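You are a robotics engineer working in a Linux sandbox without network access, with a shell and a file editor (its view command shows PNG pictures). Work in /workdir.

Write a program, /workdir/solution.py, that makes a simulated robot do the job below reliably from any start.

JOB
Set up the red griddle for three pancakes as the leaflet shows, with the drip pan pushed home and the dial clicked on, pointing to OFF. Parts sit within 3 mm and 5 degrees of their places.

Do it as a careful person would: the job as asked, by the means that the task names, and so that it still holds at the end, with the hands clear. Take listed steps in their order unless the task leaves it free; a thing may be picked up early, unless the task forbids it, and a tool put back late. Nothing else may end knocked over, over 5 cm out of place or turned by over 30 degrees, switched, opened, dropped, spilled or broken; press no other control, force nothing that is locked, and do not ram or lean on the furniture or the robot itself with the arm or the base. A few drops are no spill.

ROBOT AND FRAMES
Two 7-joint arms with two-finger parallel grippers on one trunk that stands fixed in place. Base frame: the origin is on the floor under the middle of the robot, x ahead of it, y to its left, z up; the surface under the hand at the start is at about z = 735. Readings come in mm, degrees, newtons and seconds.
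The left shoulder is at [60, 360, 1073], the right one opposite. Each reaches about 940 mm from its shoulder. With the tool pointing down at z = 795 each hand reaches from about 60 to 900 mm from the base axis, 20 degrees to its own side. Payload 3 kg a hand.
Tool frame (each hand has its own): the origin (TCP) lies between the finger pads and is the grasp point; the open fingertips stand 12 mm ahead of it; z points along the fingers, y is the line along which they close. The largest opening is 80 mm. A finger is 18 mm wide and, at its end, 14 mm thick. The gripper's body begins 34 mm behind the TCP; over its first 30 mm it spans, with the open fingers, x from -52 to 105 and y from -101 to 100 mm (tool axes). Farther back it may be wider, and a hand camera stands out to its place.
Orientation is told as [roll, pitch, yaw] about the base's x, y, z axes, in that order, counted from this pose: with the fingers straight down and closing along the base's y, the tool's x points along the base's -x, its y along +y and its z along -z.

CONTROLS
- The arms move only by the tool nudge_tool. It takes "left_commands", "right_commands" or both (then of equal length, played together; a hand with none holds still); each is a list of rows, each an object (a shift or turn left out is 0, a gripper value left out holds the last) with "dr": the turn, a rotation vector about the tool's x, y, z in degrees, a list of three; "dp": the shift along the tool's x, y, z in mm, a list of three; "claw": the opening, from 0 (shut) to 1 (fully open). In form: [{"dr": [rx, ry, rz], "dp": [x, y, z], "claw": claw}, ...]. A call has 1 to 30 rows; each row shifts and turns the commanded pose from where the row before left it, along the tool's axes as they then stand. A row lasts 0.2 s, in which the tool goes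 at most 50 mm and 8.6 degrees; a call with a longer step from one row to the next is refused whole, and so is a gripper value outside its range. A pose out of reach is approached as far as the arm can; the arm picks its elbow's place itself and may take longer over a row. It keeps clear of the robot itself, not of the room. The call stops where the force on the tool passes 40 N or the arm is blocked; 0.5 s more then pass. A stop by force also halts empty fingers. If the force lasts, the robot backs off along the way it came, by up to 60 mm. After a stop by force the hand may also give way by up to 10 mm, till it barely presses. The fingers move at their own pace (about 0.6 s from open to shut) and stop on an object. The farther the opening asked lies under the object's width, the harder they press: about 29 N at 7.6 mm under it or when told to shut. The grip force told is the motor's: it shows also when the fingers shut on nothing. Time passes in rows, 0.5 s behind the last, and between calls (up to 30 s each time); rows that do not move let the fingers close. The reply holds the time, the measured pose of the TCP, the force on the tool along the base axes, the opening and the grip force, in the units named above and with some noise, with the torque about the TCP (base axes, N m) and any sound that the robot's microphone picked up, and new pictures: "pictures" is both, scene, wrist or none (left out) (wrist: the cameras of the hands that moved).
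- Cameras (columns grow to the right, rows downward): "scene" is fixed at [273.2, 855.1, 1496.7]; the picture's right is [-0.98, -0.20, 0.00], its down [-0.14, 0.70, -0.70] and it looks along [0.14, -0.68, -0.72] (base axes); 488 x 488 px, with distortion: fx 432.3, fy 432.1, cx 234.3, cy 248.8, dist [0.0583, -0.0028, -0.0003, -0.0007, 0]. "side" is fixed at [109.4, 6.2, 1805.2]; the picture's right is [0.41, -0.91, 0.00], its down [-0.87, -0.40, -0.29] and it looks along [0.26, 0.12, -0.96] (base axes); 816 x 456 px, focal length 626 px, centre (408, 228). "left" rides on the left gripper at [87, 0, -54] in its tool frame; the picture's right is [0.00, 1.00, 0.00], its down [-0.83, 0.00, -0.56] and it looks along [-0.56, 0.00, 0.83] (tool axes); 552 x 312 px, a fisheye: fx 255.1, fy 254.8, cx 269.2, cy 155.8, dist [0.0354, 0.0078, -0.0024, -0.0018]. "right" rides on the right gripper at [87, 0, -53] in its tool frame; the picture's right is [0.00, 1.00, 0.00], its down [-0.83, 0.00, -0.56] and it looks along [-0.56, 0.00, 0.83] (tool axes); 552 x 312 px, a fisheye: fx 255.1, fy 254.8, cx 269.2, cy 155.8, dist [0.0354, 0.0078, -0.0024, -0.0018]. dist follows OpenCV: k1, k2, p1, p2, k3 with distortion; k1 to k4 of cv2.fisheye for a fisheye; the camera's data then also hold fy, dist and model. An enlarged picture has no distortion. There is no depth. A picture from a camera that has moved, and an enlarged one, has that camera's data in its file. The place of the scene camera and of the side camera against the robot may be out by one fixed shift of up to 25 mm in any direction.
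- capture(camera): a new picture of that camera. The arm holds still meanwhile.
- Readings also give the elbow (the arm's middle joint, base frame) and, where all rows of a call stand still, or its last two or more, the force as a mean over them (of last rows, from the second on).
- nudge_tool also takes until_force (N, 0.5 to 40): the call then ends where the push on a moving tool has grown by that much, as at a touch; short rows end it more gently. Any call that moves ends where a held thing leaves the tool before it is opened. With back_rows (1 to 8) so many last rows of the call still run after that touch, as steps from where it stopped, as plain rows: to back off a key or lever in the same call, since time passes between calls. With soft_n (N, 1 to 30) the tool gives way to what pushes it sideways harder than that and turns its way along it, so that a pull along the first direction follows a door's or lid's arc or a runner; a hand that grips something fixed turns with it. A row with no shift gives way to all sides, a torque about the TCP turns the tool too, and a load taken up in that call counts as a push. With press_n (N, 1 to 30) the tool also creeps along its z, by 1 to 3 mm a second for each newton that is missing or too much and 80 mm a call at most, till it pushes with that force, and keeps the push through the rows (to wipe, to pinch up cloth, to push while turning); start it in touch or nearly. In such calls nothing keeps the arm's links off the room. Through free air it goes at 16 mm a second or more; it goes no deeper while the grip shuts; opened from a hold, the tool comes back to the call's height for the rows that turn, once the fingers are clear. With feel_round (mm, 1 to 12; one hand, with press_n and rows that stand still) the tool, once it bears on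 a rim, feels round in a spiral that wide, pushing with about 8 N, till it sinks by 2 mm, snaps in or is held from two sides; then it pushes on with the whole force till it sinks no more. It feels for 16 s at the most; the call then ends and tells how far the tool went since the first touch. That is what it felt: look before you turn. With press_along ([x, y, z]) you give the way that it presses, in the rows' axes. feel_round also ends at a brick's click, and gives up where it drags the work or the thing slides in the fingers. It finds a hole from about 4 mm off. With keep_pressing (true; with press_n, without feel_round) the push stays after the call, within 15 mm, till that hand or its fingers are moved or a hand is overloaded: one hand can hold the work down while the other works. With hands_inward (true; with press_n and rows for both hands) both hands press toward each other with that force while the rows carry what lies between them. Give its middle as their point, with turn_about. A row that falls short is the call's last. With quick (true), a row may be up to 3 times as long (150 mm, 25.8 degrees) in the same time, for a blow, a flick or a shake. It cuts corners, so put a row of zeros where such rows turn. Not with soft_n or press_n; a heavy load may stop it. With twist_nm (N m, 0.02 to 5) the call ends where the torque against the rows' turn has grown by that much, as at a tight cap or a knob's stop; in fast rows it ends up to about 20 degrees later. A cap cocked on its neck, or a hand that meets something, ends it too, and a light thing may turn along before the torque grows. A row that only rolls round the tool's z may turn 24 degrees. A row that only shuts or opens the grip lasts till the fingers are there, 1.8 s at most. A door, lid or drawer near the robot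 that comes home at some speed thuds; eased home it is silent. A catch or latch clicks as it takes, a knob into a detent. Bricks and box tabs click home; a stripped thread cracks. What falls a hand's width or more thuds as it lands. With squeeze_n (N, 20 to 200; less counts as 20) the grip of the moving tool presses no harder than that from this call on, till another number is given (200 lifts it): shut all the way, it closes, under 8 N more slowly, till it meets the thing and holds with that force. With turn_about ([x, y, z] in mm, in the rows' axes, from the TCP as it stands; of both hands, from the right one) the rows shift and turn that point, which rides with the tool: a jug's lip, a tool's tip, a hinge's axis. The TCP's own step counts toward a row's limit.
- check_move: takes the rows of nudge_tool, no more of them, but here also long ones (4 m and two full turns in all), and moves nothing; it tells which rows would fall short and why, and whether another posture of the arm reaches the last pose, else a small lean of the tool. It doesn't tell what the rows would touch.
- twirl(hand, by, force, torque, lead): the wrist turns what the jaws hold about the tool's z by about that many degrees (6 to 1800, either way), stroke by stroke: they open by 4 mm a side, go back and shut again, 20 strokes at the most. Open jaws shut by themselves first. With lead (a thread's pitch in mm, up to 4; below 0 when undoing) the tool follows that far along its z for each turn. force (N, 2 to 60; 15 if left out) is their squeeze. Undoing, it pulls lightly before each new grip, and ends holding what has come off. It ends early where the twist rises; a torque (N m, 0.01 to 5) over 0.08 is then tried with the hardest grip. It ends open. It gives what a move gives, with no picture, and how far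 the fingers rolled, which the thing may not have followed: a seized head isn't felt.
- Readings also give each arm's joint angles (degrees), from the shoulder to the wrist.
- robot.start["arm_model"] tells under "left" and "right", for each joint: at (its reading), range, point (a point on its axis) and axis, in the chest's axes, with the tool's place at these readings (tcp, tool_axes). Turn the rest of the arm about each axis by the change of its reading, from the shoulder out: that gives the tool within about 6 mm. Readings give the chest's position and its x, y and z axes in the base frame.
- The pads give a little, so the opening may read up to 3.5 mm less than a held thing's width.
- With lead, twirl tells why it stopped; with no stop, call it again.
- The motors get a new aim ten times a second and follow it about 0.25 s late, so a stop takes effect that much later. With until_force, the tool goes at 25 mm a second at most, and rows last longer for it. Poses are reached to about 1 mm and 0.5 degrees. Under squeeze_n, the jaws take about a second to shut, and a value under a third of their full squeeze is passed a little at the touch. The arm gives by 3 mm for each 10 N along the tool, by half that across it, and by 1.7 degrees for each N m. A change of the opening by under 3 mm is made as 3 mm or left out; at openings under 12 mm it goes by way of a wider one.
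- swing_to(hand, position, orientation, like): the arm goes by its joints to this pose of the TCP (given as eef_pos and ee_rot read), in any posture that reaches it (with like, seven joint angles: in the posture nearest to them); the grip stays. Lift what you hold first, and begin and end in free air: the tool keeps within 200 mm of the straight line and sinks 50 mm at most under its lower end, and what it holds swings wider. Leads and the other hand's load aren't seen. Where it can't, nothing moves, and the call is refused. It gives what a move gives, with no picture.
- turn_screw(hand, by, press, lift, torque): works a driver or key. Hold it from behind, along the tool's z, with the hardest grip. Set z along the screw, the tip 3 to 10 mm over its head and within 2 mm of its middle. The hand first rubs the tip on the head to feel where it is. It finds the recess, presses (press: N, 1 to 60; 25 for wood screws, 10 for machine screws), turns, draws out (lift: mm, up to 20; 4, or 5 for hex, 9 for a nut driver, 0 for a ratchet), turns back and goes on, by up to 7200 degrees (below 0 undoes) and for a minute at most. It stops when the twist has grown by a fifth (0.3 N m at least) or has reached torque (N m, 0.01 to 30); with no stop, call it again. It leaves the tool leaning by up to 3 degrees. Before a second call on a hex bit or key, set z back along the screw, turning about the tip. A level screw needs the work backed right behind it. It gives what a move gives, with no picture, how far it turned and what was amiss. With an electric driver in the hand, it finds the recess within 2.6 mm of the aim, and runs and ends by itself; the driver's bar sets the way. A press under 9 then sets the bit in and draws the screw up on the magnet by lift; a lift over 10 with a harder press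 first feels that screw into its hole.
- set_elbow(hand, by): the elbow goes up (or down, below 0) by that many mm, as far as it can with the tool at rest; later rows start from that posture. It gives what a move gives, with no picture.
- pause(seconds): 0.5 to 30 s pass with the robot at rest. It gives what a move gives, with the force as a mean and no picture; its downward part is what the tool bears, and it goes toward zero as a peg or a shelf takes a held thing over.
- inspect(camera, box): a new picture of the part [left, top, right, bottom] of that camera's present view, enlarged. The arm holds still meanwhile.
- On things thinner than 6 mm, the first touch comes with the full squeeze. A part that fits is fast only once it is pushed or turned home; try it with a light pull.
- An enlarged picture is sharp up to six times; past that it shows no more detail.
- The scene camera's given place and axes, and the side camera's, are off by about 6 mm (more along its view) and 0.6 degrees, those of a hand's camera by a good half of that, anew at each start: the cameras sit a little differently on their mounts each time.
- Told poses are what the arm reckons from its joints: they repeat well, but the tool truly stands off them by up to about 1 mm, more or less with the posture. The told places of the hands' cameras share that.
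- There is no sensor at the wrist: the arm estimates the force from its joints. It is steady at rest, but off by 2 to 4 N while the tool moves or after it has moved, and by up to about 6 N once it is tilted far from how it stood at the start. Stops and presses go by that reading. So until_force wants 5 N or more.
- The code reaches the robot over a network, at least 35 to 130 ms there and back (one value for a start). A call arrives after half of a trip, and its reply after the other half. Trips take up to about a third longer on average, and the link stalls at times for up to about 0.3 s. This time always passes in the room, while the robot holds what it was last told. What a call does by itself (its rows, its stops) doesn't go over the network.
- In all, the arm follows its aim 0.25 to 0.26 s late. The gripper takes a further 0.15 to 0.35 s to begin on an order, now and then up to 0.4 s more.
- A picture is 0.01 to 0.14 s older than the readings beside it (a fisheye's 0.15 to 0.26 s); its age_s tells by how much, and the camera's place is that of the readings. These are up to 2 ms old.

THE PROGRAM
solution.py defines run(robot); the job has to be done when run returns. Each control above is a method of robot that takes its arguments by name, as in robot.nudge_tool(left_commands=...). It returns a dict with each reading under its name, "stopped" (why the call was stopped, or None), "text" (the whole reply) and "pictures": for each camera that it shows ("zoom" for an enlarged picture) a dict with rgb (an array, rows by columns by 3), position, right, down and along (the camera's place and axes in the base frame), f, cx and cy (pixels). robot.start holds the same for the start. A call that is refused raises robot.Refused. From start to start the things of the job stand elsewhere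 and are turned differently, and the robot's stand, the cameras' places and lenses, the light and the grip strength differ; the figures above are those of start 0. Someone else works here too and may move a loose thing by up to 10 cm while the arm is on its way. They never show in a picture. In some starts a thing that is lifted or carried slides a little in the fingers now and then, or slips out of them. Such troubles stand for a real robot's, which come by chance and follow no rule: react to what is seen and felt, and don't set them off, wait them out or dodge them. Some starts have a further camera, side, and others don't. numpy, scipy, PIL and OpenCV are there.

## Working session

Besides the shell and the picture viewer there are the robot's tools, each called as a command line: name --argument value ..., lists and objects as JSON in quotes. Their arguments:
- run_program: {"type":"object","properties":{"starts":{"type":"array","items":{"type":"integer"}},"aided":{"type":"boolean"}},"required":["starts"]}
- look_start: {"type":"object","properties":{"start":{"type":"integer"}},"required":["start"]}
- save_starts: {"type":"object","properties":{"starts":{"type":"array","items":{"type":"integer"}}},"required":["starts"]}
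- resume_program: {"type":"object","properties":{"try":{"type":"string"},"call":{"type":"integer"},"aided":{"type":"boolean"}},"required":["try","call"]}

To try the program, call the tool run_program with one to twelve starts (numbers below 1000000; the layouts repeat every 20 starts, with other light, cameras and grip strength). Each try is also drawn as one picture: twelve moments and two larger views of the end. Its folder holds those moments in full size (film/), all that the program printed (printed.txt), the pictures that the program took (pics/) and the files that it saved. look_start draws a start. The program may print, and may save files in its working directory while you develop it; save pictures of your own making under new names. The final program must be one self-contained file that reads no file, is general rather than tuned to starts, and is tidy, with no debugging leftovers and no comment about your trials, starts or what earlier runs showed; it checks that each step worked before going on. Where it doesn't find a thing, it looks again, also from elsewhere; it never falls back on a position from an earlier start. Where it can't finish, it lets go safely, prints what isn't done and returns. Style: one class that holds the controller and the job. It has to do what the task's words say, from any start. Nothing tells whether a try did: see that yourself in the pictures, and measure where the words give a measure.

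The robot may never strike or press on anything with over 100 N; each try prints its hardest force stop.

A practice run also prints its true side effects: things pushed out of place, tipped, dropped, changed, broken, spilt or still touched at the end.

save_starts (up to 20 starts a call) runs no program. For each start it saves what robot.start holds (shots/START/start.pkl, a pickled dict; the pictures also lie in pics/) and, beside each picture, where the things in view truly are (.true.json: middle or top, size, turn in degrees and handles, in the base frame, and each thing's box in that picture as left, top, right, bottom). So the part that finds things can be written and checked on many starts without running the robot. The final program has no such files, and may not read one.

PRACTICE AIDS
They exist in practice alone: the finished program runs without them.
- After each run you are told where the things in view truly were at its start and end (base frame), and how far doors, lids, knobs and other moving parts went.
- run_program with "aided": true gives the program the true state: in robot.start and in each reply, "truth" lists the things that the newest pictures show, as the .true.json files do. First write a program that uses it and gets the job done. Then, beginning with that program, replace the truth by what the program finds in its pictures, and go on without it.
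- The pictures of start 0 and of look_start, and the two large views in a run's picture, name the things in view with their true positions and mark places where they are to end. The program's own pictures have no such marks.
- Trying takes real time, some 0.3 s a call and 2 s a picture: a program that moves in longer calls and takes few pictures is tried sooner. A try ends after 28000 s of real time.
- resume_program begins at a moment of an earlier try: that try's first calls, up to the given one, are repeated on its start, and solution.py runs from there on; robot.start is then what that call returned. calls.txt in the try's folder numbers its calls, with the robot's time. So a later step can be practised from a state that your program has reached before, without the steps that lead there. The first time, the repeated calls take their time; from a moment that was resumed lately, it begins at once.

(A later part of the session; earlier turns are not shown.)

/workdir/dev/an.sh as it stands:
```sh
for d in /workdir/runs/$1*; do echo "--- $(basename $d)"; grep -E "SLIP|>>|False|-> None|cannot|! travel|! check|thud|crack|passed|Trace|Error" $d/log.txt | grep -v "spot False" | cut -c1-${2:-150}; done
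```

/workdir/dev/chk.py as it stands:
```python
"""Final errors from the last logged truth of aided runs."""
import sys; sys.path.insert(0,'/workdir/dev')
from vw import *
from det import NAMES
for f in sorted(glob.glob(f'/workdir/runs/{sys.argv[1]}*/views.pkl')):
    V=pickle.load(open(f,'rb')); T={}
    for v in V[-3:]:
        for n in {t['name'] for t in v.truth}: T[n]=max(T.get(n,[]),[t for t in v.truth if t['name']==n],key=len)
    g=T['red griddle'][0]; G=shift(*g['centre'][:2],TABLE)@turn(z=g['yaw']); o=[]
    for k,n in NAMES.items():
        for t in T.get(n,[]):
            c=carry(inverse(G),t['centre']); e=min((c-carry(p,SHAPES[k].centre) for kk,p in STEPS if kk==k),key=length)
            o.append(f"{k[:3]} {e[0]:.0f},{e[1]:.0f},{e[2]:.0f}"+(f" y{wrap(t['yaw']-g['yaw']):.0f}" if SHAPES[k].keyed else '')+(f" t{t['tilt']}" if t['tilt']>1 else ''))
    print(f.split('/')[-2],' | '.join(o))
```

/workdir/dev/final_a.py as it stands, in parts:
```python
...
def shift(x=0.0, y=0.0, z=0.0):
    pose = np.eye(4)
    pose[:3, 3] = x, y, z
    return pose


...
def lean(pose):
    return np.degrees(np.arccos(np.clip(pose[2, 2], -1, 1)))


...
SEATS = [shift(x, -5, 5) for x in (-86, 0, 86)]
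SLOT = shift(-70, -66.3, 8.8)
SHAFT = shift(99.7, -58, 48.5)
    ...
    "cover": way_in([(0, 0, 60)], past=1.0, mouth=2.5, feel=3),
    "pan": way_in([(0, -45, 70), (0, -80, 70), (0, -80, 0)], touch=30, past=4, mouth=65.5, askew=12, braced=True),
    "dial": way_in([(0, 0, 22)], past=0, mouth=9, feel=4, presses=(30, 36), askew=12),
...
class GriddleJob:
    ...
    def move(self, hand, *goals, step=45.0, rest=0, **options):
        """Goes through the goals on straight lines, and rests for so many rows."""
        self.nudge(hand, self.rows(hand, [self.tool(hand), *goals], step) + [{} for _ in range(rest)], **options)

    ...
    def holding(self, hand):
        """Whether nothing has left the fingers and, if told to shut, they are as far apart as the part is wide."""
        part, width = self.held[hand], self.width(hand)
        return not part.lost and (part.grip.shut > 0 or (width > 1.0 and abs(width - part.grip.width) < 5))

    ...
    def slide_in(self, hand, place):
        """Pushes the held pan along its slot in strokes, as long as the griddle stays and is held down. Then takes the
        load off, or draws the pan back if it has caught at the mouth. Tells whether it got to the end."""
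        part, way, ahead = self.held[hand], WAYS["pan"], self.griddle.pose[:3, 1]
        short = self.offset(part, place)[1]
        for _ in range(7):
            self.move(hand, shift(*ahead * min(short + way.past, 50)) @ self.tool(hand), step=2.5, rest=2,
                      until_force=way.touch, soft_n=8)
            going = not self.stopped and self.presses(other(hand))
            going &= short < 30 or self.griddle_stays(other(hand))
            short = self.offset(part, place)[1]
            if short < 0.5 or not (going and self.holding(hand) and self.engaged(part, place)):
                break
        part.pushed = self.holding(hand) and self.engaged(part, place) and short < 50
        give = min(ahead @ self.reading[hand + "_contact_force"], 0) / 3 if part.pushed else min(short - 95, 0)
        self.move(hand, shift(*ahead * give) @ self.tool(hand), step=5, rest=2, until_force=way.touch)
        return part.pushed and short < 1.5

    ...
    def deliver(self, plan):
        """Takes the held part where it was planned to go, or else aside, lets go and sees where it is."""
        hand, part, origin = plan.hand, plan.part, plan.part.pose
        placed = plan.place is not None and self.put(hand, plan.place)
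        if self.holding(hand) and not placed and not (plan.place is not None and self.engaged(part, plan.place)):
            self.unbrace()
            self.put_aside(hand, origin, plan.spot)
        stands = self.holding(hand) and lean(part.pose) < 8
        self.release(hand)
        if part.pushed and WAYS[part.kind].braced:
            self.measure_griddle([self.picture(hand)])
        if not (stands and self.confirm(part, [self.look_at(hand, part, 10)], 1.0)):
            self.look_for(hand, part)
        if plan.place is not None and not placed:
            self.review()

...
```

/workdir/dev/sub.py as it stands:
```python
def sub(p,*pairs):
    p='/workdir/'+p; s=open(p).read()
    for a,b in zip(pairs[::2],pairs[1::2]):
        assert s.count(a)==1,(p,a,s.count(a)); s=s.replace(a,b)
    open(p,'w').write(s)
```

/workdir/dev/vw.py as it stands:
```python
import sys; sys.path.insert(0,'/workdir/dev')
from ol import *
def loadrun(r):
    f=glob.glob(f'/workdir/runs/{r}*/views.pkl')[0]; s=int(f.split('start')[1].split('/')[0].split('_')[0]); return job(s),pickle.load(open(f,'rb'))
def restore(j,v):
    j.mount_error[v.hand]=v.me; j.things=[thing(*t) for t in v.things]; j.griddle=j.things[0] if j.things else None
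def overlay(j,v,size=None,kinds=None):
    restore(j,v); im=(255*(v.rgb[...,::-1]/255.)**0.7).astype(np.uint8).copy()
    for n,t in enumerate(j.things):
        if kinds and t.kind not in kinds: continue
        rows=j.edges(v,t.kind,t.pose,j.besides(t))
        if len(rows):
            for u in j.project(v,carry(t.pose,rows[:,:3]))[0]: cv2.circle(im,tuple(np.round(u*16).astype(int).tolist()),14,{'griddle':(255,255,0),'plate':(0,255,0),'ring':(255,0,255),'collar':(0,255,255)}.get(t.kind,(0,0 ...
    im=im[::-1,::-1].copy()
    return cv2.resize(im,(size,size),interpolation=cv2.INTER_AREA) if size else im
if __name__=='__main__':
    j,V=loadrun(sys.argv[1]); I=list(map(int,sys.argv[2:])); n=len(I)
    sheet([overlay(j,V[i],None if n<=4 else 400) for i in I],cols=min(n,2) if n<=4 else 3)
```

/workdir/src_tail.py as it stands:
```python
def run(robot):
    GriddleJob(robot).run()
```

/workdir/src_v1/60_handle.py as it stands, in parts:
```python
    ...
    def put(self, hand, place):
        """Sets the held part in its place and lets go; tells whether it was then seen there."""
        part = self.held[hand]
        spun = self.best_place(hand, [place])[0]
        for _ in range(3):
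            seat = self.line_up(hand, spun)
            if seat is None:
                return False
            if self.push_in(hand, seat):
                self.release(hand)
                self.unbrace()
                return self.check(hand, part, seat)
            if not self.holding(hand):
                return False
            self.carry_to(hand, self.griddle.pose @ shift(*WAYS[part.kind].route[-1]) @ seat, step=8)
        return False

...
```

View /tmp/a.png

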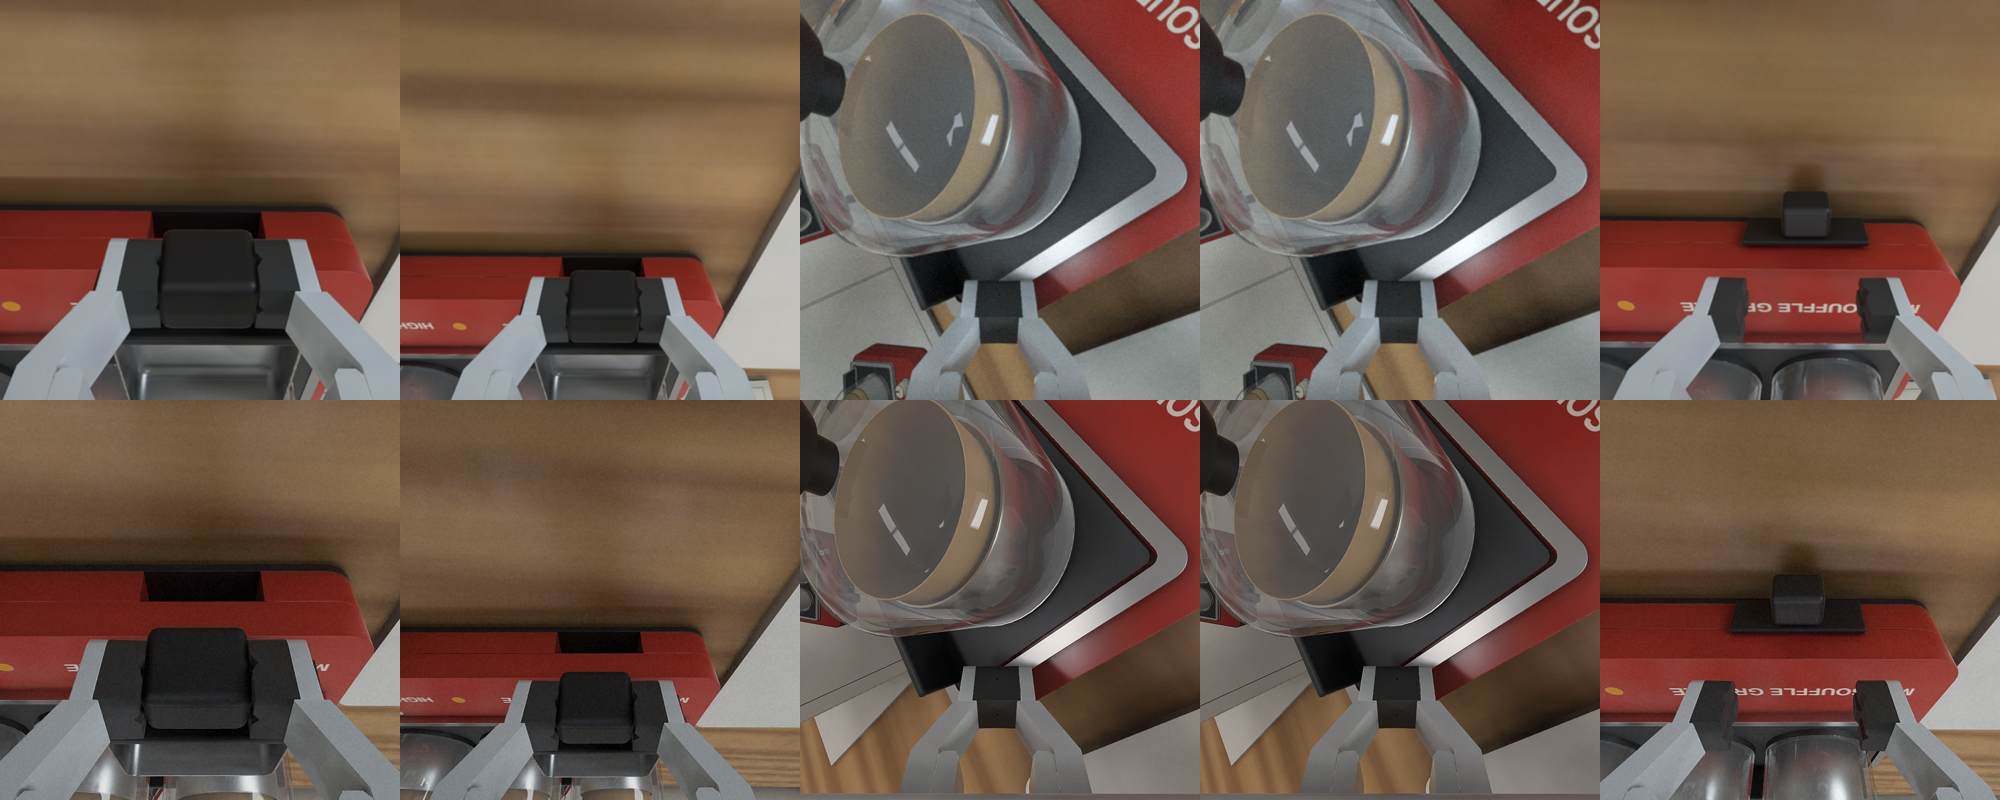

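```bash
cd /workdir && for d in runs/027_start5* runs/029_start6*; do [ -f $d/log.txt ] || continue; echo "-- $d"; awk '/^== pan/,/^== dial/' $d/log.txt | grep -E "soft|push ->|check ->|TOUCH|base|held" | tail -9 | grep -E "soft|push|check" | cut -c1-130 | sed 's/array//g; s/J\[.*//'; done
```

```text
-- runs/027_start50
     soft [-6.   2.  -1.6] [-8.9  1.2 28.5] [([ 0.1, 35.1,  0.7])]
     soft [-12.7  -0.1   0.4] [-8.2  1.  28.3] [([ 0.2, -0.2,  0.8])]
  push -> True off [ 0.4 -0.2  0.7] w25.5 F[-4.8  1.4 -1.1] 
  check -> True off [ 0.5 -0.3  1.2]
-- runs/027_start51
-- runs/027_start52
     soft [-8.9 -0.1 -1.4] [-7.9  1.2 27.1] [([ 0.7, 37.9,  0.3])]
     soft [-14.3  -1.7   0.6] [-8.4  1.1 29.4] [([ 0.6, -1.3,  0.4])]
  push -> True off [ 0.5 -1.4  0.4] w25.5 F[-3.8  2.7 -2.3] 
  check -> True off [ 0.5 -1.3  1.2]
-- runs/027_start53
     soft [-4.8 -0.2 -0.9] [-9.5 -0.2 27.5] [([ 0.6, 35.9,  0.4])]
     soft [-9.9 -1.8  1.2] [-8.9 -0.1 27. ] [([ 0.5, -0.7,  0.4])]
  push -> True off [ 0.4 -0.7  0.3] w25.5 F[-0.7  2.3 -1.7] 
  check -> True off [ 0.4 -1.2  1.2]
-- runs/027_start54
     soft [-6.7  0.5 -0.3] [-11.2  -0.9  27. ] [([ 0.6, 37.3,  0.5])]
     soft [-12.3   0.2  -0.6] [-10.9  -0.8  26.7] [([0.6, 1.3, 0.5])]
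     soft [-18.7  -3.9   0.8] [-10.3  -0.5  26.3] [([ 0.5, -1.2,  0.4])]
  push -> True off [ 0.5 -1.2  0.4] w25.3 F[-6.4  2.5 -2. ] 
  check -> True off [ 0.7 -1.6  1.2]
-- runs/027_start55
     soft [-4.5  2.  -0.4] [-6.6 -1.1 29.6] [([ 1. , 38.8,  0. ])]
     soft [-9.9  4.2 -2.8] [-6.4 -0.9 29.5] [([0.5, 3.3, 0.3])]
     soft [-14.1   3.6  -2.6] [-5.9 -0.9 29.4] [([0.5, 0.1, 0.4])]
  push -> True off [ 0.7 -0.   0.3] w25.7 F[-5.6  7.7 -4.3] 
  check -> True off [ 0.4 -1.2  1.1]
-- runs/027_start56
-- runs/027_start57
     soft [-6.7  0.2 -0.9] [-4.8  0.5 27.4] [([ 0.2, 35.5,  0.5])]
     soft [-12.2  -1.6   0.6] [-4.4  0.5 27.2] [([ 0.2, -1.4,  0.5])]
  push -> True off [ 0.2 -1.4  0.4] w25.6 F[-4.6  0.9 -1.5] 
  check -> True off [ 0.4 -2.1  1.2]
-- runs/027_start58
     soft [-6.9  0.9 -2.6] [-9.7  0.9 28. ] [([ 0.2, 34.6,  0.6])]
     soft [-10.2   0.8  -1.6] [-9.1  1.  27.6] [([ 0.2, -1.2,  0.7])]
  push -> True off [ 0.1 -1.2  0.7] w25.7 F[-3.4  3.3 -3.2] 
  check -> True off [ 0.8 -1.8  1.2]
-- runs/027_start59
     soft [-6.   3.6  0.3] [-8.8 -2.7 28.8] [([ 0.7, 39.6,  0.3])]
     soft [-13.9   2.9  -1.1] [-8.1 -2.7 28.5] [([0.7, 2.1, 0.6])]
     soft [-18.3  -1.1   0.1] [-7.7 -2.6 28.2] [([ 0.7, -0.8,  0.4])]
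  push -> True off [ 0.6 -0.8  0.4] w25.6 F[-5.9  4.6 -2.7] 
  check -> True off [ 0.8 -1.8  1.2]
-- runs/029_start60
     soft [-4.3  6.7 -4.6] [-4.9 -0.9 25.7] [([ 0.7, 40.1,  0.8])]
     soft [-9.9  9.2 -4.5] [-4.1 -1.1 25.3] [([0.9, 4.6, 0.9])]
     soft [-16.7   6.5  -2.8] [-3.  -0.5 27.2] [([1. , 0.3, 1.1])]
  push -> True off [1.3 0.2 0.9] w25.5 F[-5.1 10.  -5.8] 
  check -> True off [ 0.9 -0.8  1.2]
-- runs/029_start61
     soft [-5.9 -0.2  0.3] [-5.9 -1.8 25.9] [([ 0.6, 35.5,  0.3])]
     soft [-8.2  0.2 -0.4] [-5.8 -1.8 25.9] [([ 0.4, -1.8,  0.4])]
  push -> True off [ 0.4 -2.1  0.3] w25.9 F[-5.   0.8  0.1] 
  check -> True off [ 0.6 -1.9  1.2]
-- runs/029_start62
     soft [-6.3 -0.7 -0.3] [-7.2 -1.6 26.7] [([ 0.5, 34.8,  0.4])]
     soft [-13.5  -4.    1.5] [-6.5 -1.6 26.1] [([ 0.5, -0.7,  0.3])]
  push -> True off [ 0.3 -0.8  0.2] w25.4 F[-2.9  2.7 -1.1] 
  check -> True off [ 0.6 -1.6  1.2]
-- runs/029_start63
     soft [-6.7  1.7 -1.5] [-7.3 -1.2 26.6] [([ 0.7, 37.3,  0.5])]
     soft [-14.3   0.2  -0.1] [-6.3 -1.3 26.1] [([0.3, 0.7, 0.5])]
     soft [-18.3   0.8   0.5] [-6.2 -1.1 25.7] [([ 0.2, -0.7,  0.5])]
  push -> True off [ 0.2 -0.8  0.5] w25.4 F[-6.8  3.2 -1.8] 
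  check -> True off [ 0.5 -1.9  1.2]
-- runs/029_start64
     soft [-6.1  2.6 -2. ] [-6.1  1.4 26.7] [([ 0.5, 36.6,  0.6])]
     soft [-11.7  -0.3  -1.6] [-5.7  1.3 26.2] [([ 0.5, -0.8,  0.4])]
  push -> True off [ 0.2 -0.8  0.4] w25.5 F[-2.7  1.9 -3.5] 
  check -> True off [ 0.6 -1.7  1.2]
-- runs/029_start65
     soft [-8.9  4.  -1.2] [-8.8  0.5 25.1] [([ 0.5, 42.2,  0.2])]
     soft [-15.8   5.5  -0.3] [-8.   0.6 24.8] [([0.5, 2.9, 0.3])]
     soft [-20.7   4.3  -1.8] [-7.5  0.6 24.5] [([ 0.6, -1.5,  0.3])]
  push -> True off [ 0.8 -1.5  0.2] w26.0 F[-5.5 11.3 -5.4] 
  check -> True off [ 0.9 -1.9  1.2]
```

```bash
cd /workdir && cp -r src src_v3 && cd dev && cat sub.py && python3 - <<'E'
from sub import sub
sub('src/00_head.py' if 'SLOT = ' in open('/workdir/src/00_head.py').read() else 'src/10_shapes.py',
 'SLOT = shift(-70, -66.3, 8.8)','SLOT = shift(-70, -65, 8.8)',
 'touch=30, past=4, mouth=65.5','touch=30, past=3, mouth=66.8')
sub('src/60_handle.py',
'''        """Pushes the held pan along its slot in strokes, as long as the griddle stays and is held down. Then takes the
        load off, or draws the pan back if it has caught at the mouth. Tells whether it got to the end."""''',
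'''        """Pushes the held pan along its slot in strokes, the last against the end, as long as the griddle stays and is
        held down. Then takes the load off, or draws the pan back if it caught at the mouth. Tells whether it is in."""''',
'''        for _ in range(7):
            self.move(hand, shift(*ahead * min(short + way.past, 50))''',
'''        for _ in range(7):
            last = short < 2
            self.move(hand, shift(*ahead * min(short + way.past, 50))''',
'''            if short < 0.5 or not (going and''','''            if last or not (going and''',
'''        return part.pushed and short < 1.5''','''        return part.pushed and short < 2''')
E
cd /workdir && diff -r src_v3 src; awk 'length>120' src/*.py; python3 dev/build.py dev/t_log.py; grep -h "pan$" runs/027_start5*/log.txt runs/029*/log.txt | cut -c1-130
```

```text
def sub(p,*pairs):
    p='/workdir/'+p; s=open(p).read()
    for a,b in zip(pairs[::2],pairs[1::2]):
        assert s.count(a)==1,(p,a,s.count(a)); s=s.replace(a,b)
    open(p,'w').write(s)
diff -r src_v3/10_shapes.py src/10_shapes.py
4c4
< SLOT = shift(-70, -66.3, 8.8)
---
> SLOT = shift(-70, -65, 8.8)
125c125
<     "pan": way_in([(0, -45, 70), (0, -80, 70), (0, -80, 0)], touch=30, past=4, mouth=65.5, askew=12, braced=True),
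---
>     "pan": way_in([(0, -45, 70), (0, -80, 70), (0, -80, 0)], touch=30, past=3, mouth=66.8, askew=12, braced=True),
diff -r src_v3/60_handle.py src/60_handle.py
135,136c135,136
<         """Pushes the held pan along its slot in strokes, as long as the griddle stays and is held down. Then takes the
<         load off, or draws the pan back if it has caught at the mouth. Tells whether it got to the end."""
---
>         """Pushes the held pan along its slot in strokes, the last against the end, as long as the griddle stays and is
>         held down. Then takes the load off, or draws the pan back if it caught at the mouth. Tells whether it is in."""
139a140
>             last = short < 2
145c146
<             if short < 0.5 or not (going and self.holding(hand) and self.engaged(part, place)):
---
>             if last or not (going and self.holding(hand) and self.engaged(part, place)):
150c151
<         return part.pushed and short < 1.5
---
>         return part.pushed and short < 2
   confirm v98 True [0.96] d (-0.5,0.2,0.3) y-0.3 t[1.1 0.7] z9.6 lean 1.1 pan
   confirm v107 True [0.89] d (-1.1,0.6,0.4) y-0.1 t[1.1 0. ] z9.3 lean 1.1 pan
   confirm v103 True [0.93] d (-0.3,0.6,0.4) y-0.1 t[ 1.2 -0. ] z9.3 lean 1.2 pan
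   confirm v112 True [0.88] d (0.2,1.0,0.4) y0.1 t[1.2 0.1] z9.2 lean 1.2 pan
   confirm v105 True [0.82] d (-0.1,0.1,0.4) y0.1 t[1.1 0. ] z9.4 lean 1.1 pan
   confirm v101 True [1.00] d (-0.1,0.2,0.5) y-0.5 t[ 1.1 -0. ] z9.1 lean 1.1 pan
   confirm v104 True [0.75] d (0.2,0.0,0.4) y0.0 t[ 1.1 -0.1] z8.8 lean 1.1 pan
   confirm v95 True [0.96] d (-1.0,0.7,0.4) y0.0 t[ 1.2 -0. ] z8.5 lean 1.2 pan
   confirm v106 True [1.07] d (-0.7,0.9,0.4) y-0.1 t[1.1 0. ] z9.5 lean 1.1 pan
   confirm v115 True [0.73] d (-0.3,-0.0,0.4) y-0.2 t[ 1.1 -0. ] z9.0 lean 1.1 pan
   confirm v95 True [0.68] d (-0.3,-0.9,0.5) y0.0 t[ 1.1 -0. ] z9.3 lean 1.1 pan
   confirm v104 True [0.75] d (-0.1,-0.2,0.4) y-0.1 t[ 1.1 -0. ] z9.3 lean 1.1 pan
   confirm v104 True [0.99] d (-0.6,0.9,0.4) y-0.2 t[ 1.1 -0. ] z9.4 lean 1.1 pan
   confirm v95 True [0.93] d (0.2,0.1,0.4) y0.1 t[ 1.2 -0.1] z9.1 lean 1.2 pan
   confirm v99 True [0.94] d (-0.2,0.6,0.4) y-0.1 t[ 1.1 -0. ] z9.1 lean 1.1 pan
   confirm v115 True [0.69] d (0.2,0.0,0.4) y0.0 t[ 1.1 -0.1] z9.3 lean 1.1 pan
```

run_program --starts '[72,74,65,59,78,79]' --aided true

```text
start 72: the program ran to its end; ended at 491 s after 275 calls; force stops 0; side effects: none; picture: runs/032_start72/film.png
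truly, at the start (base frame, mm): red griddle middle [513.0, 170.0, 765.0], turned -89.0 degrees; griddle plate middle [505.0, 585.0, 758.0], turned 178.0 degrees; pancake ring middle [323.0, 297.0, 755.0], turned -58.0 degrees; paper collar middle [362.0, 55.0, 761.0], turned -46.0 degrees; steam cover middle [270.0, -164.0, 787.0], turned 86.0 degrees; pancake ring middle [443.0, 419.0, 763.0], turned -91.0 degrees; paper collar middle [445.0, -132.0, 769.0], turned -90.0 degrees; steam cover middle [449.0, -269.0, 788.0], turned -3.0 degrees; pancake ring middle [576.0, 441.0, 763.0], turned 66.0 degrees; paper collar middle [588.0, -49.0, 769.0], turned -97.0 degrees; steam cover middle [572.0, -282.0, 786.0], turned -79.0 degrees; drip pan middle [388.0, -47.0, 754.0], turned -90.0 degrees; heat dial middle [521.0, -90.0, 752.0], turned -10.0 degrees; leaflet middle [768.0, 263.0, 868.0], turned -83.0 degrees; white prep board middle [445.0, -143.0, 739.0], turned -90.0 degrees; beater whisk middle [685.0, -361.0, 819.0], turned -90.0 degrees
truly, at the end (base frame, mm): red griddle middle [513.0, 169.0, 765.0], turned -89.0 degrees; griddle plate middle [544.0, 169.0, 796.0], turned -89.0 degrees; pancake ring middle [538.0, 254.0, 806.0], turned -13.0 degrees; paper collar middle [541.0, 84.0, 812.0], turned -46.0 degrees; steam cover middle [537.0, 254.0, 831.0], turned 89.0 degrees; pancake ring middle [539.0, 169.0, 806.0], turned -135.0 degrees; paper collar middle [539.0, 169.0, 812.0], turned -134.0 degrees; steam cover middle [540.0, 84.0, 831.0], turned -2.0 degrees; pancake ring middle [541.0, 84.0, 806.0], turned 68.0 degrees; paper collar middle [538.0, 254.0, 812.0], turned -81.0 degrees; steam cover middle [540.0, 170.0, 831.0], turned -49.0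 degrees; drip pan middle [445.0, 238.0, 756.0], turned -89.0 degrees; heat dial middle [457.0, 68.0, 792.0], turned -89.0 degrees; brass pinion middle [553.0, -711.0, 743.0], turned -90.0 degrees; brass pinion middle [553.0, -655.0, 743.0], turned -90.0 degrees; thumb nut middle [553.0, -772.0, 743.0], turned -90.0 degrees
The griddle is set up.

start 74: the program ran to its end; ended at 514 s after 286 calls; force stops 0; side effects: none; picture: runs/032_start74/film.png
truly, at the start (base frame, mm): red griddle middle [507.0, 173.0, 765.0], turned -87.0 degrees; griddle plate middle [537.0, 577.0, 758.0], turned -15.0 degrees; pancake ring middle [333.0, 395.0, 763.0], turned 176.0 degrees; paper collar middle [343.0, -124.0, 769.0], turned -92.0 degrees; steam cover middle [303.0, -281.0, 785.0], turned 172.0 degrees; pancake ring middle [429.0, 415.0, 763.0], turned 161.0 degrees; paper collar middle [451.0, -130.0, 769.0], turned -92.0 degrees; steam cover middle [448.0, -227.0, 788.0], turned -92.0 degrees; pancake ring middle [543.0, 431.0, 763.0], turned -87.0 degrees; paper collar middle [559.0, -130.0, 769.0], turned -92.0 degrees; steam cover middle [560.0, -230.0, 788.0], turned -92.0 degrees; drip pan middle [396.0, -44.0, 754.0], turned -92.0 degrees; heat dial middle [523.0, -47.0, 752.0], turned -67.0 degrees; beater whisk middle [685.0, -361.0, 819.0], turned -90.0 degrees; leaflet middle [763.0, 85.0, 868.0], turned -81.0 degrees; whisk rack middle [685.0, -395.0, 800.0], turned -90.0 degrees
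truly, at the end (base frame, mm): red griddle middle [507.0, 173.0, 765.0], turned -87.0 degrees; griddle plate middle [537.0, 175.0, 796.0], turned -87.0 degrees; pancake ring middle [528.0, 261.0, 806.0], turned 135.0 degrees; paper collar middle [537.0, 89.0, 812.0], turned -91.0 degrees; steam cover middle [537.0, 88.0, 831.0], turned 170.0 degrees; pancake ring middle [532.0, 175.0, 806.0], turned 119.0 degrees; paper collar middle [531.0, 175.0, 812.0], turned -131.0 degrees; steam cover middle [527.0, 261.0, 831.0], turned -89.0 degrees; pancake ring middle [537.0, 89.0, 806.0], turned -81.0 degrees; paper collar middle [528.0, 261.0, 812.0], turned -87.0 degrees; steam cover middle [533.0, 175.0, 831.0], turned -88.0 degrees; drip pan middle [436.0, 239.0, 755.0], turned -87.0 degrees; heat dial middle [454.0, 70.0, 792.0], turned -87.0 degrees; brass pinion middle [553.0, -711.0, 743.0], turned -90.0 degrees; brass pinion middle [553.0, -655.0, 743.0], turned -90.0 degrees; thumb nut middle [553.0, -772.0, 743.0], turned -90.0 degrees
The griddle is set up.

start 65: the program ran to its end; ended at 460 s after 261 calls; force stops 0; side effects: none; picture: runs/032_start65/film.png
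truly, at the start (base frame, mm): red griddle middle [557.0, 232.0, 765.0], turned -91.0 degrees; griddle plate middle [438.0, 656.0, 758.0], turned 21.0 degrees; pancake ring middle [399.0, 367.0, 755.0], turned -68.0 degrees; paper collar middle [388.0, -74.0, 769.0], turned -91.0 degrees; steam cover middle [382.0, -174.0, 788.0], turned -91.0 degrees; pancake ring middle [403.0, 477.0, 763.0], turned -78.0 degrees; paper collar middle [476.0, -96.0, 769.0], turned -2.0 degrees; steam cover middle [487.0, -197.0, 788.0], turned -26.0 degrees; pancake ring middle [600.0, 475.0, 763.0], turned -90.0 degrees; paper collar middle [620.0, -93.0, 769.0], turned 88.0 degrees; steam cover middle [608.0, -186.0, 788.0], turned 10.0 degrees; drip pan middle [401.0, 51.0, 753.0], turned 2.0 degrees; heat dial middle [478.0, 23.0, 752.0], turned -124.0 degrees; beater whisk middle [735.0, -311.0, 819.0], turned -90.0 degrees; leaflet middle [813.0, 266.0, 868.0], turned -95.0 degrees; beater whisk middle [735.0, -379.0, 819.0], turned -90.0 degrees
truly, at the end (base frame, mm): red griddle middle [557.0, 232.0, 765.0], turned -92.0 degrees; griddle plate middle [587.0, 230.0, 796.0], turned -92.0 degrees; pancake ring middle [585.0, 317.0, 806.0], turned -23.0 degrees; paper collar middle [583.0, 230.0, 812.0], turned -46.0 degrees; steam cover middle [583.0, 230.0, 831.0], turned -93.0 degrees; pancake ring middle [582.0, 231.0, 806.0], turned -34.0 degrees; paper collar middle [585.0, 317.0, 812.0], turned -5.0 degrees; steam cover middle [584.0, 316.0, 831.0], turned -31.0 degrees; pancake ring middle [580.0, 144.0, 806.0], turned -92.0 degrees; paper collar middle [580.0, 143.0, 812.0], turned 130.0 degrees; steam cover middle [580.0, 145.0, 831.0], turned 23.0 degrees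; drip pan middle [492.0, 303.0, 756.0], turned -92.0 degrees; heat dial middle [496.0, 133.0, 792.0], turned -91.0 degrees; thumb nut middle [603.0, -722.0, 743.0], turned -90.0 degrees; brass pinion middle [603.0, -661.0, 743.0], turned -90.0 degrees; thumb nut middle [603.0, -784.0, 743.0], turned -90.0 degrees
The griddle is set up.

start 59: the program ran to its end; ended at 508 s after 274 calls; force stops 0; side effects: none; picture: runs/032_start59/film.png
truly, at the start (base frame, mm): red griddle middle [514.0, 222.0, 765.0], turned -91.0 degrees; griddle plate middle [413.0, 664.0, 758.0], turned 25.0 degrees; pancake ring middle [330.0, 483.0, 763.0], turned 54.0 degrees; paper collar middle [335.0, -76.0, 769.0], turned -91.0 degrees; steam cover middle [329.0, -176.0, 788.0], turned -91.0 degrees; pancake ring middle [426.0, 470.0, 763.0], turned -163.0 degrees; paper collar middle [418.0, -37.0, 769.0], turned -142.0 degrees; steam cover middle [461.0, -151.0, 788.0], turned 34.0 degrees; pancake ring middle [546.0, 461.0, 763.0], turned 53.0 degrees; paper collar middle [590.0, -77.0, 769.0], turned 169.0 degrees; steam cover middle [597.0, -220.0, 785.0], turned 0.0 degrees; drip pan middle [328.0, 78.0, 751.0], turned 25.0 degrees; heat dial middle [497.0, 17.0, 752.0], turned -128.0 degrees; white prep board middle [442.0, -92.0, 739.0], turned -91.0 degrees; leaflet middle [740.0, 153.0, 868.0], turned -89.0 degrees; beater whisk middle [685.0, -311.0, 819.0], turned -90.0 degrees
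truly, at the end (base frame, mm): red griddle middle [515.0, 222.0, 765.0], turned -91.0 degrees; griddle plate middle [545.0, 221.0, 796.0], turned -91.0 degrees; pancake ring middle [542.0, 307.0, 806.0], turned 84.0 degrees; paper collar middle [539.0, 134.0, 812.0], turned -134.0 degrees; steam cover middle [541.0, 221.0, 831.0], turned -92.0 degrees; pancake ring middle [540.0, 220.0, 806.0], turned -118.0 degrees; paper collar middle [540.0, 220.0, 812.0], turned 173.0 degrees; steam cover middle [541.0, 308.0, 831.0], turned 35.0 degrees; pancake ring middle [539.0, 134.0, 806.0], turned 52.0 degrees; paper collar middle [542.0, 307.0, 812.0], turned 170.0 degrees; steam cover middle [539.0, 135.0, 831.0], turned 38.0 degrees; drip pan middle [449.0, 293.0, 756.0], turned -91.0 degrees; heat dial middle [455.0, 123.0, 792.0], turned -91.0 degrees; thumb nut middle [553.0, -722.0, 743.0], turned -90.0 degrees; brass pinion middle [553.0, -661.0, 743.0], turned -90.0 degrees; thumb nut middle [553.0, -784.0, 743.0], turned -90.0 degrees
The griddle is set up.

start 78: the program ran to its end; ended at 451 s after 260 calls; force stops 0; side effects: none; picture: runs/032_start78/film.png
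truly, at the start (base frame, mm): red griddle middle [581.0, 126.0, 765.0], turned -91.0 degrees; griddle plate middle [502.0, 506.0, 758.0], turned 2.0 degrees; pancake ring middle [370.0, 243.0, 755.0], turned -74.0 degrees; paper collar middle [387.0, -179.0, 769.0], turned -90.0 degrees; steam cover middle [331.0, -295.0, 786.0], turned 16.0 degrees; pancake ring middle [430.0, 383.0, 763.0], turned -69.0 degrees; paper collar middle [495.0, -182.0, 769.0], turned -90.0 degrees; steam cover middle [495.0, -279.0, 788.0], turned -90.0 degrees; pancake ring middle [628.0, 355.0, 763.0], turned -26.0 degrees; paper collar middle [639.0, -141.0, 769.0], turned -34.0 degrees; steam cover middle [652.0, -247.0, 788.0], turned 120.0 degrees; drip pan middle [375.0, -77.0, 754.0], turned 66.0 degrees; heat dial middle [558.0, -75.0, 752.0], turned -13.0 degrees; beater whisk middle [735.0, -411.0, 819.0], turned -90.0 degrees; white prep board middle [495.0, -193.0, 739.0], turned -90.0 degrees; whisk rack middle [735.0, -445.0, 800.0], turned -90.0 degrees
truly, at the end (base frame, mm): red griddle middle [581.0, 126.0, 765.0], turned -91.0 degrees; griddle plate middle [611.0, 125.0, 796.0], turned -91.0 degrees; pancake ring middle [608.0, 212.0, 806.0], turned -31.0 degrees; paper collar middle [605.0, 38.0, 812.0], turned -91.0 degrees; steam cover middle [608.0, 211.0, 831.0], turned 15.0 degrees; pancake ring middle [606.0, 126.0, 806.0], turned -25.0 degrees; paper collar middle [608.0, 211.0, 812.0], turned -89.0 degrees; steam cover middle [605.0, 125.0, 831.0], turned -91.0 degrees; pancake ring middle [605.0, 39.0, 806.0], turned -12.0 degrees; paper collar middle [606.0, 126.0, 812.0], turned 11.0 degrees; steam cover middle [603.0, 40.0, 831.0], turned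 119.0 degrees; drip pan middle [516.0, 198.0, 755.0], turned -91.0 degrees; heat dial middle [520.0, 28.0, 792.0], turned -91.0 degrees; beater jar middle [635.0, -595.0, 791.0], turned -90.0 degrees; pump collar middle [610.0, 714.0, 744.0], turned -90.0 degrees; brass pinion middle [603.0, -705.0, 743.0], turned -90.0 degrees
The griddle is set up.

start 79: the program ran to its end; ended at 484 s after 272 calls; force stops 0; side effects: none; picture: runs/032_start79/film.png
truly, at the start (base frame, mm): red griddle middle [513.0, 222.0, 765.0], turned -91.0 degrees; griddle plate middle [413.0, 664.0, 758.0], turned 25.0 degrees; pancake ring middle [330.0, 483.0, 763.0], turned 54.0 degrees; paper collar middle [335.0, -76.0, 769.0], turned -91.0 degrees; steam cover middle [329.0, -176.0, 788.0], turned -91.0 degrees; pancake ring middle [426.0, 470.0, 763.0], turned -163.0 degrees; paper collar middle [418.0, -37.0, 769.0], turned -142.0 degrees; steam cover middle [461.0, -151.0, 788.0], turned 34.0 degrees; pancake ring middle [546.0, 461.0, 763.0], turned 53.0 degrees; paper collar middle [590.0, -76.0, 769.0], turned 169.0 degrees; steam cover middle [597.0, -220.0, 785.0], turned 0.0 degrees; drip pan middle [327.0, 78.0, 751.0], turned 25.0 degrees; heat dial middle [497.0, 17.0, 752.0], turned -128.0 degrees; beater whisk middle [685.0, -311.0, 819.0], turned -90.0 degrees; whisk rack middle [685.0, -345.0, 800.0], turned -90.0 degrees; beater whisk middle [685.0, -379.0, 819.0], turned -90.0 degrees
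truly, at the end (base frame, mm): red griddle middle [513.0, 222.0, 765.0], turned -91.0 degrees; griddle plate middle [544.0, 222.0, 796.0], turned -91.0 degrees; pancake ring middle [541.0, 308.0, 806.0], turned 84.0 degrees; paper collar middle [537.0, 135.0, 812.0], turned -136.0 degrees; steam cover middle [540.0, 222.0, 831.0], turned -92.0 degrees; pancake ring middle [538.0, 222.0, 806.0], turned -119.0 degrees; paper collar middle [539.0, 222.0, 812.0], turned 172.0 degrees; steam cover middle [540.0, 308.0, 831.0], turned 33.0 degrees; pancake ring middle [537.0, 136.0, 806.0], turned 52.0 degrees; paper collar middle [541.0, 308.0, 812.0], turned 169.0 degrees; steam cover middle [539.0, 136.0, 831.0], turned 44.0 degrees; drip pan middle [448.0, 293.0, 756.0], turned -91.0 degrees; heat dial middle [454.0, 123.0, 792.0], turned -91.0 degrees; thumb nut middle [553.0, -722.0, 743.0], turned -90.0 degrees; brass pinion middle [553.0, -661.0, 743.0], turned -90.0 degrees; thumb nut middle [553.0, -784.0, 743.0], turned -90.0 degrees
The griddle is set up.
```

```bash
cd /workdir; python3 dev/chk.py 032 | sed 's/ | rin.*| pan/ | pan/'; for d in runs/032*; do echo "-- $d"; awk '/^== pan/,/^== dial/' $d/log.txt | grep -E "soft|push ->|check ->|! call|>>" | cut -c1-110 | sed 's/array//g; s/J\[.*//'; done; sh dev/an.sh 032 150 | grep -v "put_aside\|>> review\|! travel.*w0.0\|line_up -> None w0.0\|approach -> F\|check -> F"
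```

```text
032_start59 pla 0,-1,-0 y0 | pan 0,-2,1 y0 | dia 0,-0,-0 y0
032_start65 pla 1,-1,-0 y0 | pan 1,-2,1 y0 t2 | dia 1,0,-0 y1
032_start72 pla 1,-0,-0 y0 | pan -0,-2,1 y0 | dia 0,0,-1 y0
032_start74 pla -0,-1,-0 y0 | pan 0,-2,0 y0 | dia 0,-0,-0 y0
032_start78 pla 0,-1,-0 y0 | pan -1,-1,0 y0 | dia -1,-1,-0 y0
032_start79 pla -1,-0,-0 y0 | pan 0,-1,1 y0 | dia 0,1,-0 y0
-- runs/032_start59
   ! call 220 t400.1 nudge_tool TOUCH 
     soft [-5.1  4.5 -0.8] [-8.9  0.1 26.1] [([ 0.4, 41.5,  0.6])]
     soft [-11.    5.6  -2.9] [-8.6  0.  26.1] [([0.5, 4.4, 0.7])]
     soft [-17.5   2.6  -1.1] [-8.   0.1 25.6] [([0.6, 1.2, 0.5])]
     soft [-21.7   1.3  -0.5] [-5.9  0.7 24.2] [([ 1. , -0.4,  0.3])]
  push -> True off [ 1.1 -0.4  0.3] w25.9 F[-6.   9.7 -4.3] 
  check -> True off [ 0.5 -0.8  1.3]
-- runs/032_start65
   ! call 219 t374.9 nudge_tool TOUCH 
     soft [-5.   3.4 -2.3] [-7.6  1.  27.6] [([ 0.8, 43.4,  1.9])]
     soft [-11.4   6.4  -3.8] [-7.2  1.  27.2] [([0.4, 4.5, 1.8])]
     soft [-15.3   6.7  -2.2] [-6.9  0.9 27.1] [([0.4, 2.4, 1.7])]
     soft [-22.4   1.3   1. ] [-6.   1.  26.2] [([ 0.6, -0.3,  1.8])]
     soft [-26.5   1.7   0.5] [-5.7  1.2 26.3] [([ 0.6, -0.6,  1.8])]
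  push -> True off [ 0.7 -0.7  1.7] w25.7 F[-8.1  9.9 -4. ] 
  check -> True off [0.5 0.4 1.2]
-- runs/032_start72
   ! call 233 t414.6 nudge_tool TOUCH 
     soft [-8.5  1.2 -1.2] [-8.4 -0.6 25.1] [([ 0.6, 39.8,  0.5])]
     soft [-14.1  -1.4  -0.5] [-7.8 -0.4 24.8] [([0.4, 2. , 0.7])]
     soft [-18.5  -2.8   0.1] [-8.6 -0.7 27.6] [([0.4, 0.3, 0.7])]
     soft [-25.6  -4.3   0.8] [-8.  -0.5 26.9] [([0.4, 0.3, 0.7])]
  push -> True off [0.4 0.3 0.7] w25.5 F[-9.8  0.6 -1.5] 
  check -> True off [ 0.7 -0.4  1.2]
-- runs/032_start74
   ! call 246 t434.6 nudge_tool TOUCH 
     soft [-7.2 -1.2 -0.8] [-8.5 -0.5 26.7] [([ 0.6, 36.7,  0.4])]
     soft [-12.2  -3.2   1.5] [-7.7 -0.5 26.6] [([0.3, 0.9, 0.4])]
     soft [-19.5  -6.4   3.1] [-7.3 -0.4 26.1] [([0.4, 0.9, 0.4])]
  push -> True off [0.4 0.9 0.4] w25.6 F[-7.  -0.7  0.4] 
  check -> True off [0.6 0.1 1.2]
-- runs/032_start78
   ! call 221 t381.9 nudge_tool TOUCH 
     soft [-5.9  1.  -0.2] [-5.1 -0.4 25.1] [([ 1.2, 35.2,  0.2])]
     soft [-13.   -0.3   1.1] [-4.5 -0.5 24.6] [([1.3, 0.1, 0.3])]
     soft [-18.2   0.2   0.6] [-4.2 -0.5 24.4] [([1.3, 0.1, 0.3])]
  push -> True off [1.3 0.1 0.3] w25.5 F[-5.8  3.2 -2.6] 
  check -> True off [ 0.6 -0.4  1.3]
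-- runs/032_start79
   ! call 219 t375.7 nudge_tool TOUCH 
     soft [-7.6  2.8  0.9] [-6.1 -3.3 25.9] [([ 0.7, 38.2,  0.5])]
     soft [-14.2   0.5   2.4] [-5.5 -3.3 25.4] [([0.5, 1.3, 0.4])]
     soft [-20.5  -0.1   1.1] [-5.2 -3.3 25.3] [([0.6, 1. , 0.4])]
  push -> True off [0.6 1.1 0.3] w26.1 F[-6.   5.1 -2. ] 
  check -> True off [ 0.5 -0.3  1.2]
--- 032_start59
--- 032_start65
--- 032_start72
   confirm v40 False [0.17 0.27] d (0.0,0.0,0.0) y0.0 t[0. 0.] z-0.9 lean 0.2 
  >> look_for call 99
  >> swing right True w79.8 F[ 0.2 -1.6  0.5] J[-107, 53, 94, 106, -53, 83, -2] -> w79.8 F[ 0.6 -1.  -0.7] J[-37, 7, 2, 110, 0, 63, -35]
--- 032_start74
   SLIP cover part at (436.5,-226.1,67.1) y86.5 t[4.2 6.9]
  >> look_for call 201
   ! travel left miss [26.9 15.9] w79.9 F[-2.   0.5 -0.5] J[34, 26, 44, 102, -13, 60, 66] strain 0.00
  >> swing left True w79.9 F[-2.   0.5 -0.5] J[34, 26, 44, 102, -13, 60, 66] -> w79.9 F[-0.2  0.  -1.2] J[62, 24, 12, 87, 4, 72, 72]
   ! travel left miss [53.   0.3] w79.9 F[-0.1  0.9 -0.1] J[62, 24, 12, 88, 4, 72, 71] strain 0.00
--- 032_start78
--- 032_start79
```

```bash
cd /workdir/dev && python3 - <<'E'
from sub import sub
sub('src/60_handle.py',
'''        stands = self.holding(hand) and lean(part.pose) < 8
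''','''        if not self.holding(hand):
            print(f"The {part.kind} slipped out of the fingers.")
        stands = self.holding(hand) and lean(part.pose) < 8
''')
E
cd /workdir && python3 dev/build.py src_tail.py && python3 -c "import solution; print(solution.run)" && awk 'length>120' solution.py && md5sum solution.py && cp solution.py dev/final_b.py && diff dev/final_a.py dev/final_b.py
```

```text
<function run at 0x7f9716c368e0>
6f334fbcd8a477df5122d467de923727  solution.py
295c295
< SLOT = shift(-70, -66.3, 8.8)
---
> SLOT = shift(-70, -65, 8.8)
416c416
<     "pan": way_in([(0, -45, 70), (0, -80, 70), (0, -80, 0)], touch=30, past=4, mouth=65.5, askew=12, braced=True),
---
>     "pan": way_in([(0, -45, 70), (0, -80, 70), (0, -80, 0)], touch=30, past=3, mouth=66.8, askew=12, braced=True),
1434,1435c1434,1435
<         """Pushes the held pan along its slot in strokes, as long as the griddle stays and is held down. Then takes the
<         load off, or draws the pan back if it has caught at the mouth. Tells whether it got to the end."""
---
>         """Pushes the held pan along its slot in strokes, the last against the end, as long as the griddle stays and is
>         held down. Then takes the load off, or draws the pan back if it caught at the mouth. Tells whether it is in."""
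1438a1439
>             last = short < 2
1444c1445
<             if short < 0.5 or not (going and self.holding(hand) and self.engaged(part, place)):
---
>             if last or not (going and self.holding(hand) and self.engaged(part, place)):
1449c1450
<         return part.pushed and short < 1.5
---
>         return part.pushed and short < 2
1519a1521,1522
>         if not self.holding(hand):
>             print(f"The {part.kind} slipped out of the fingers.")
```

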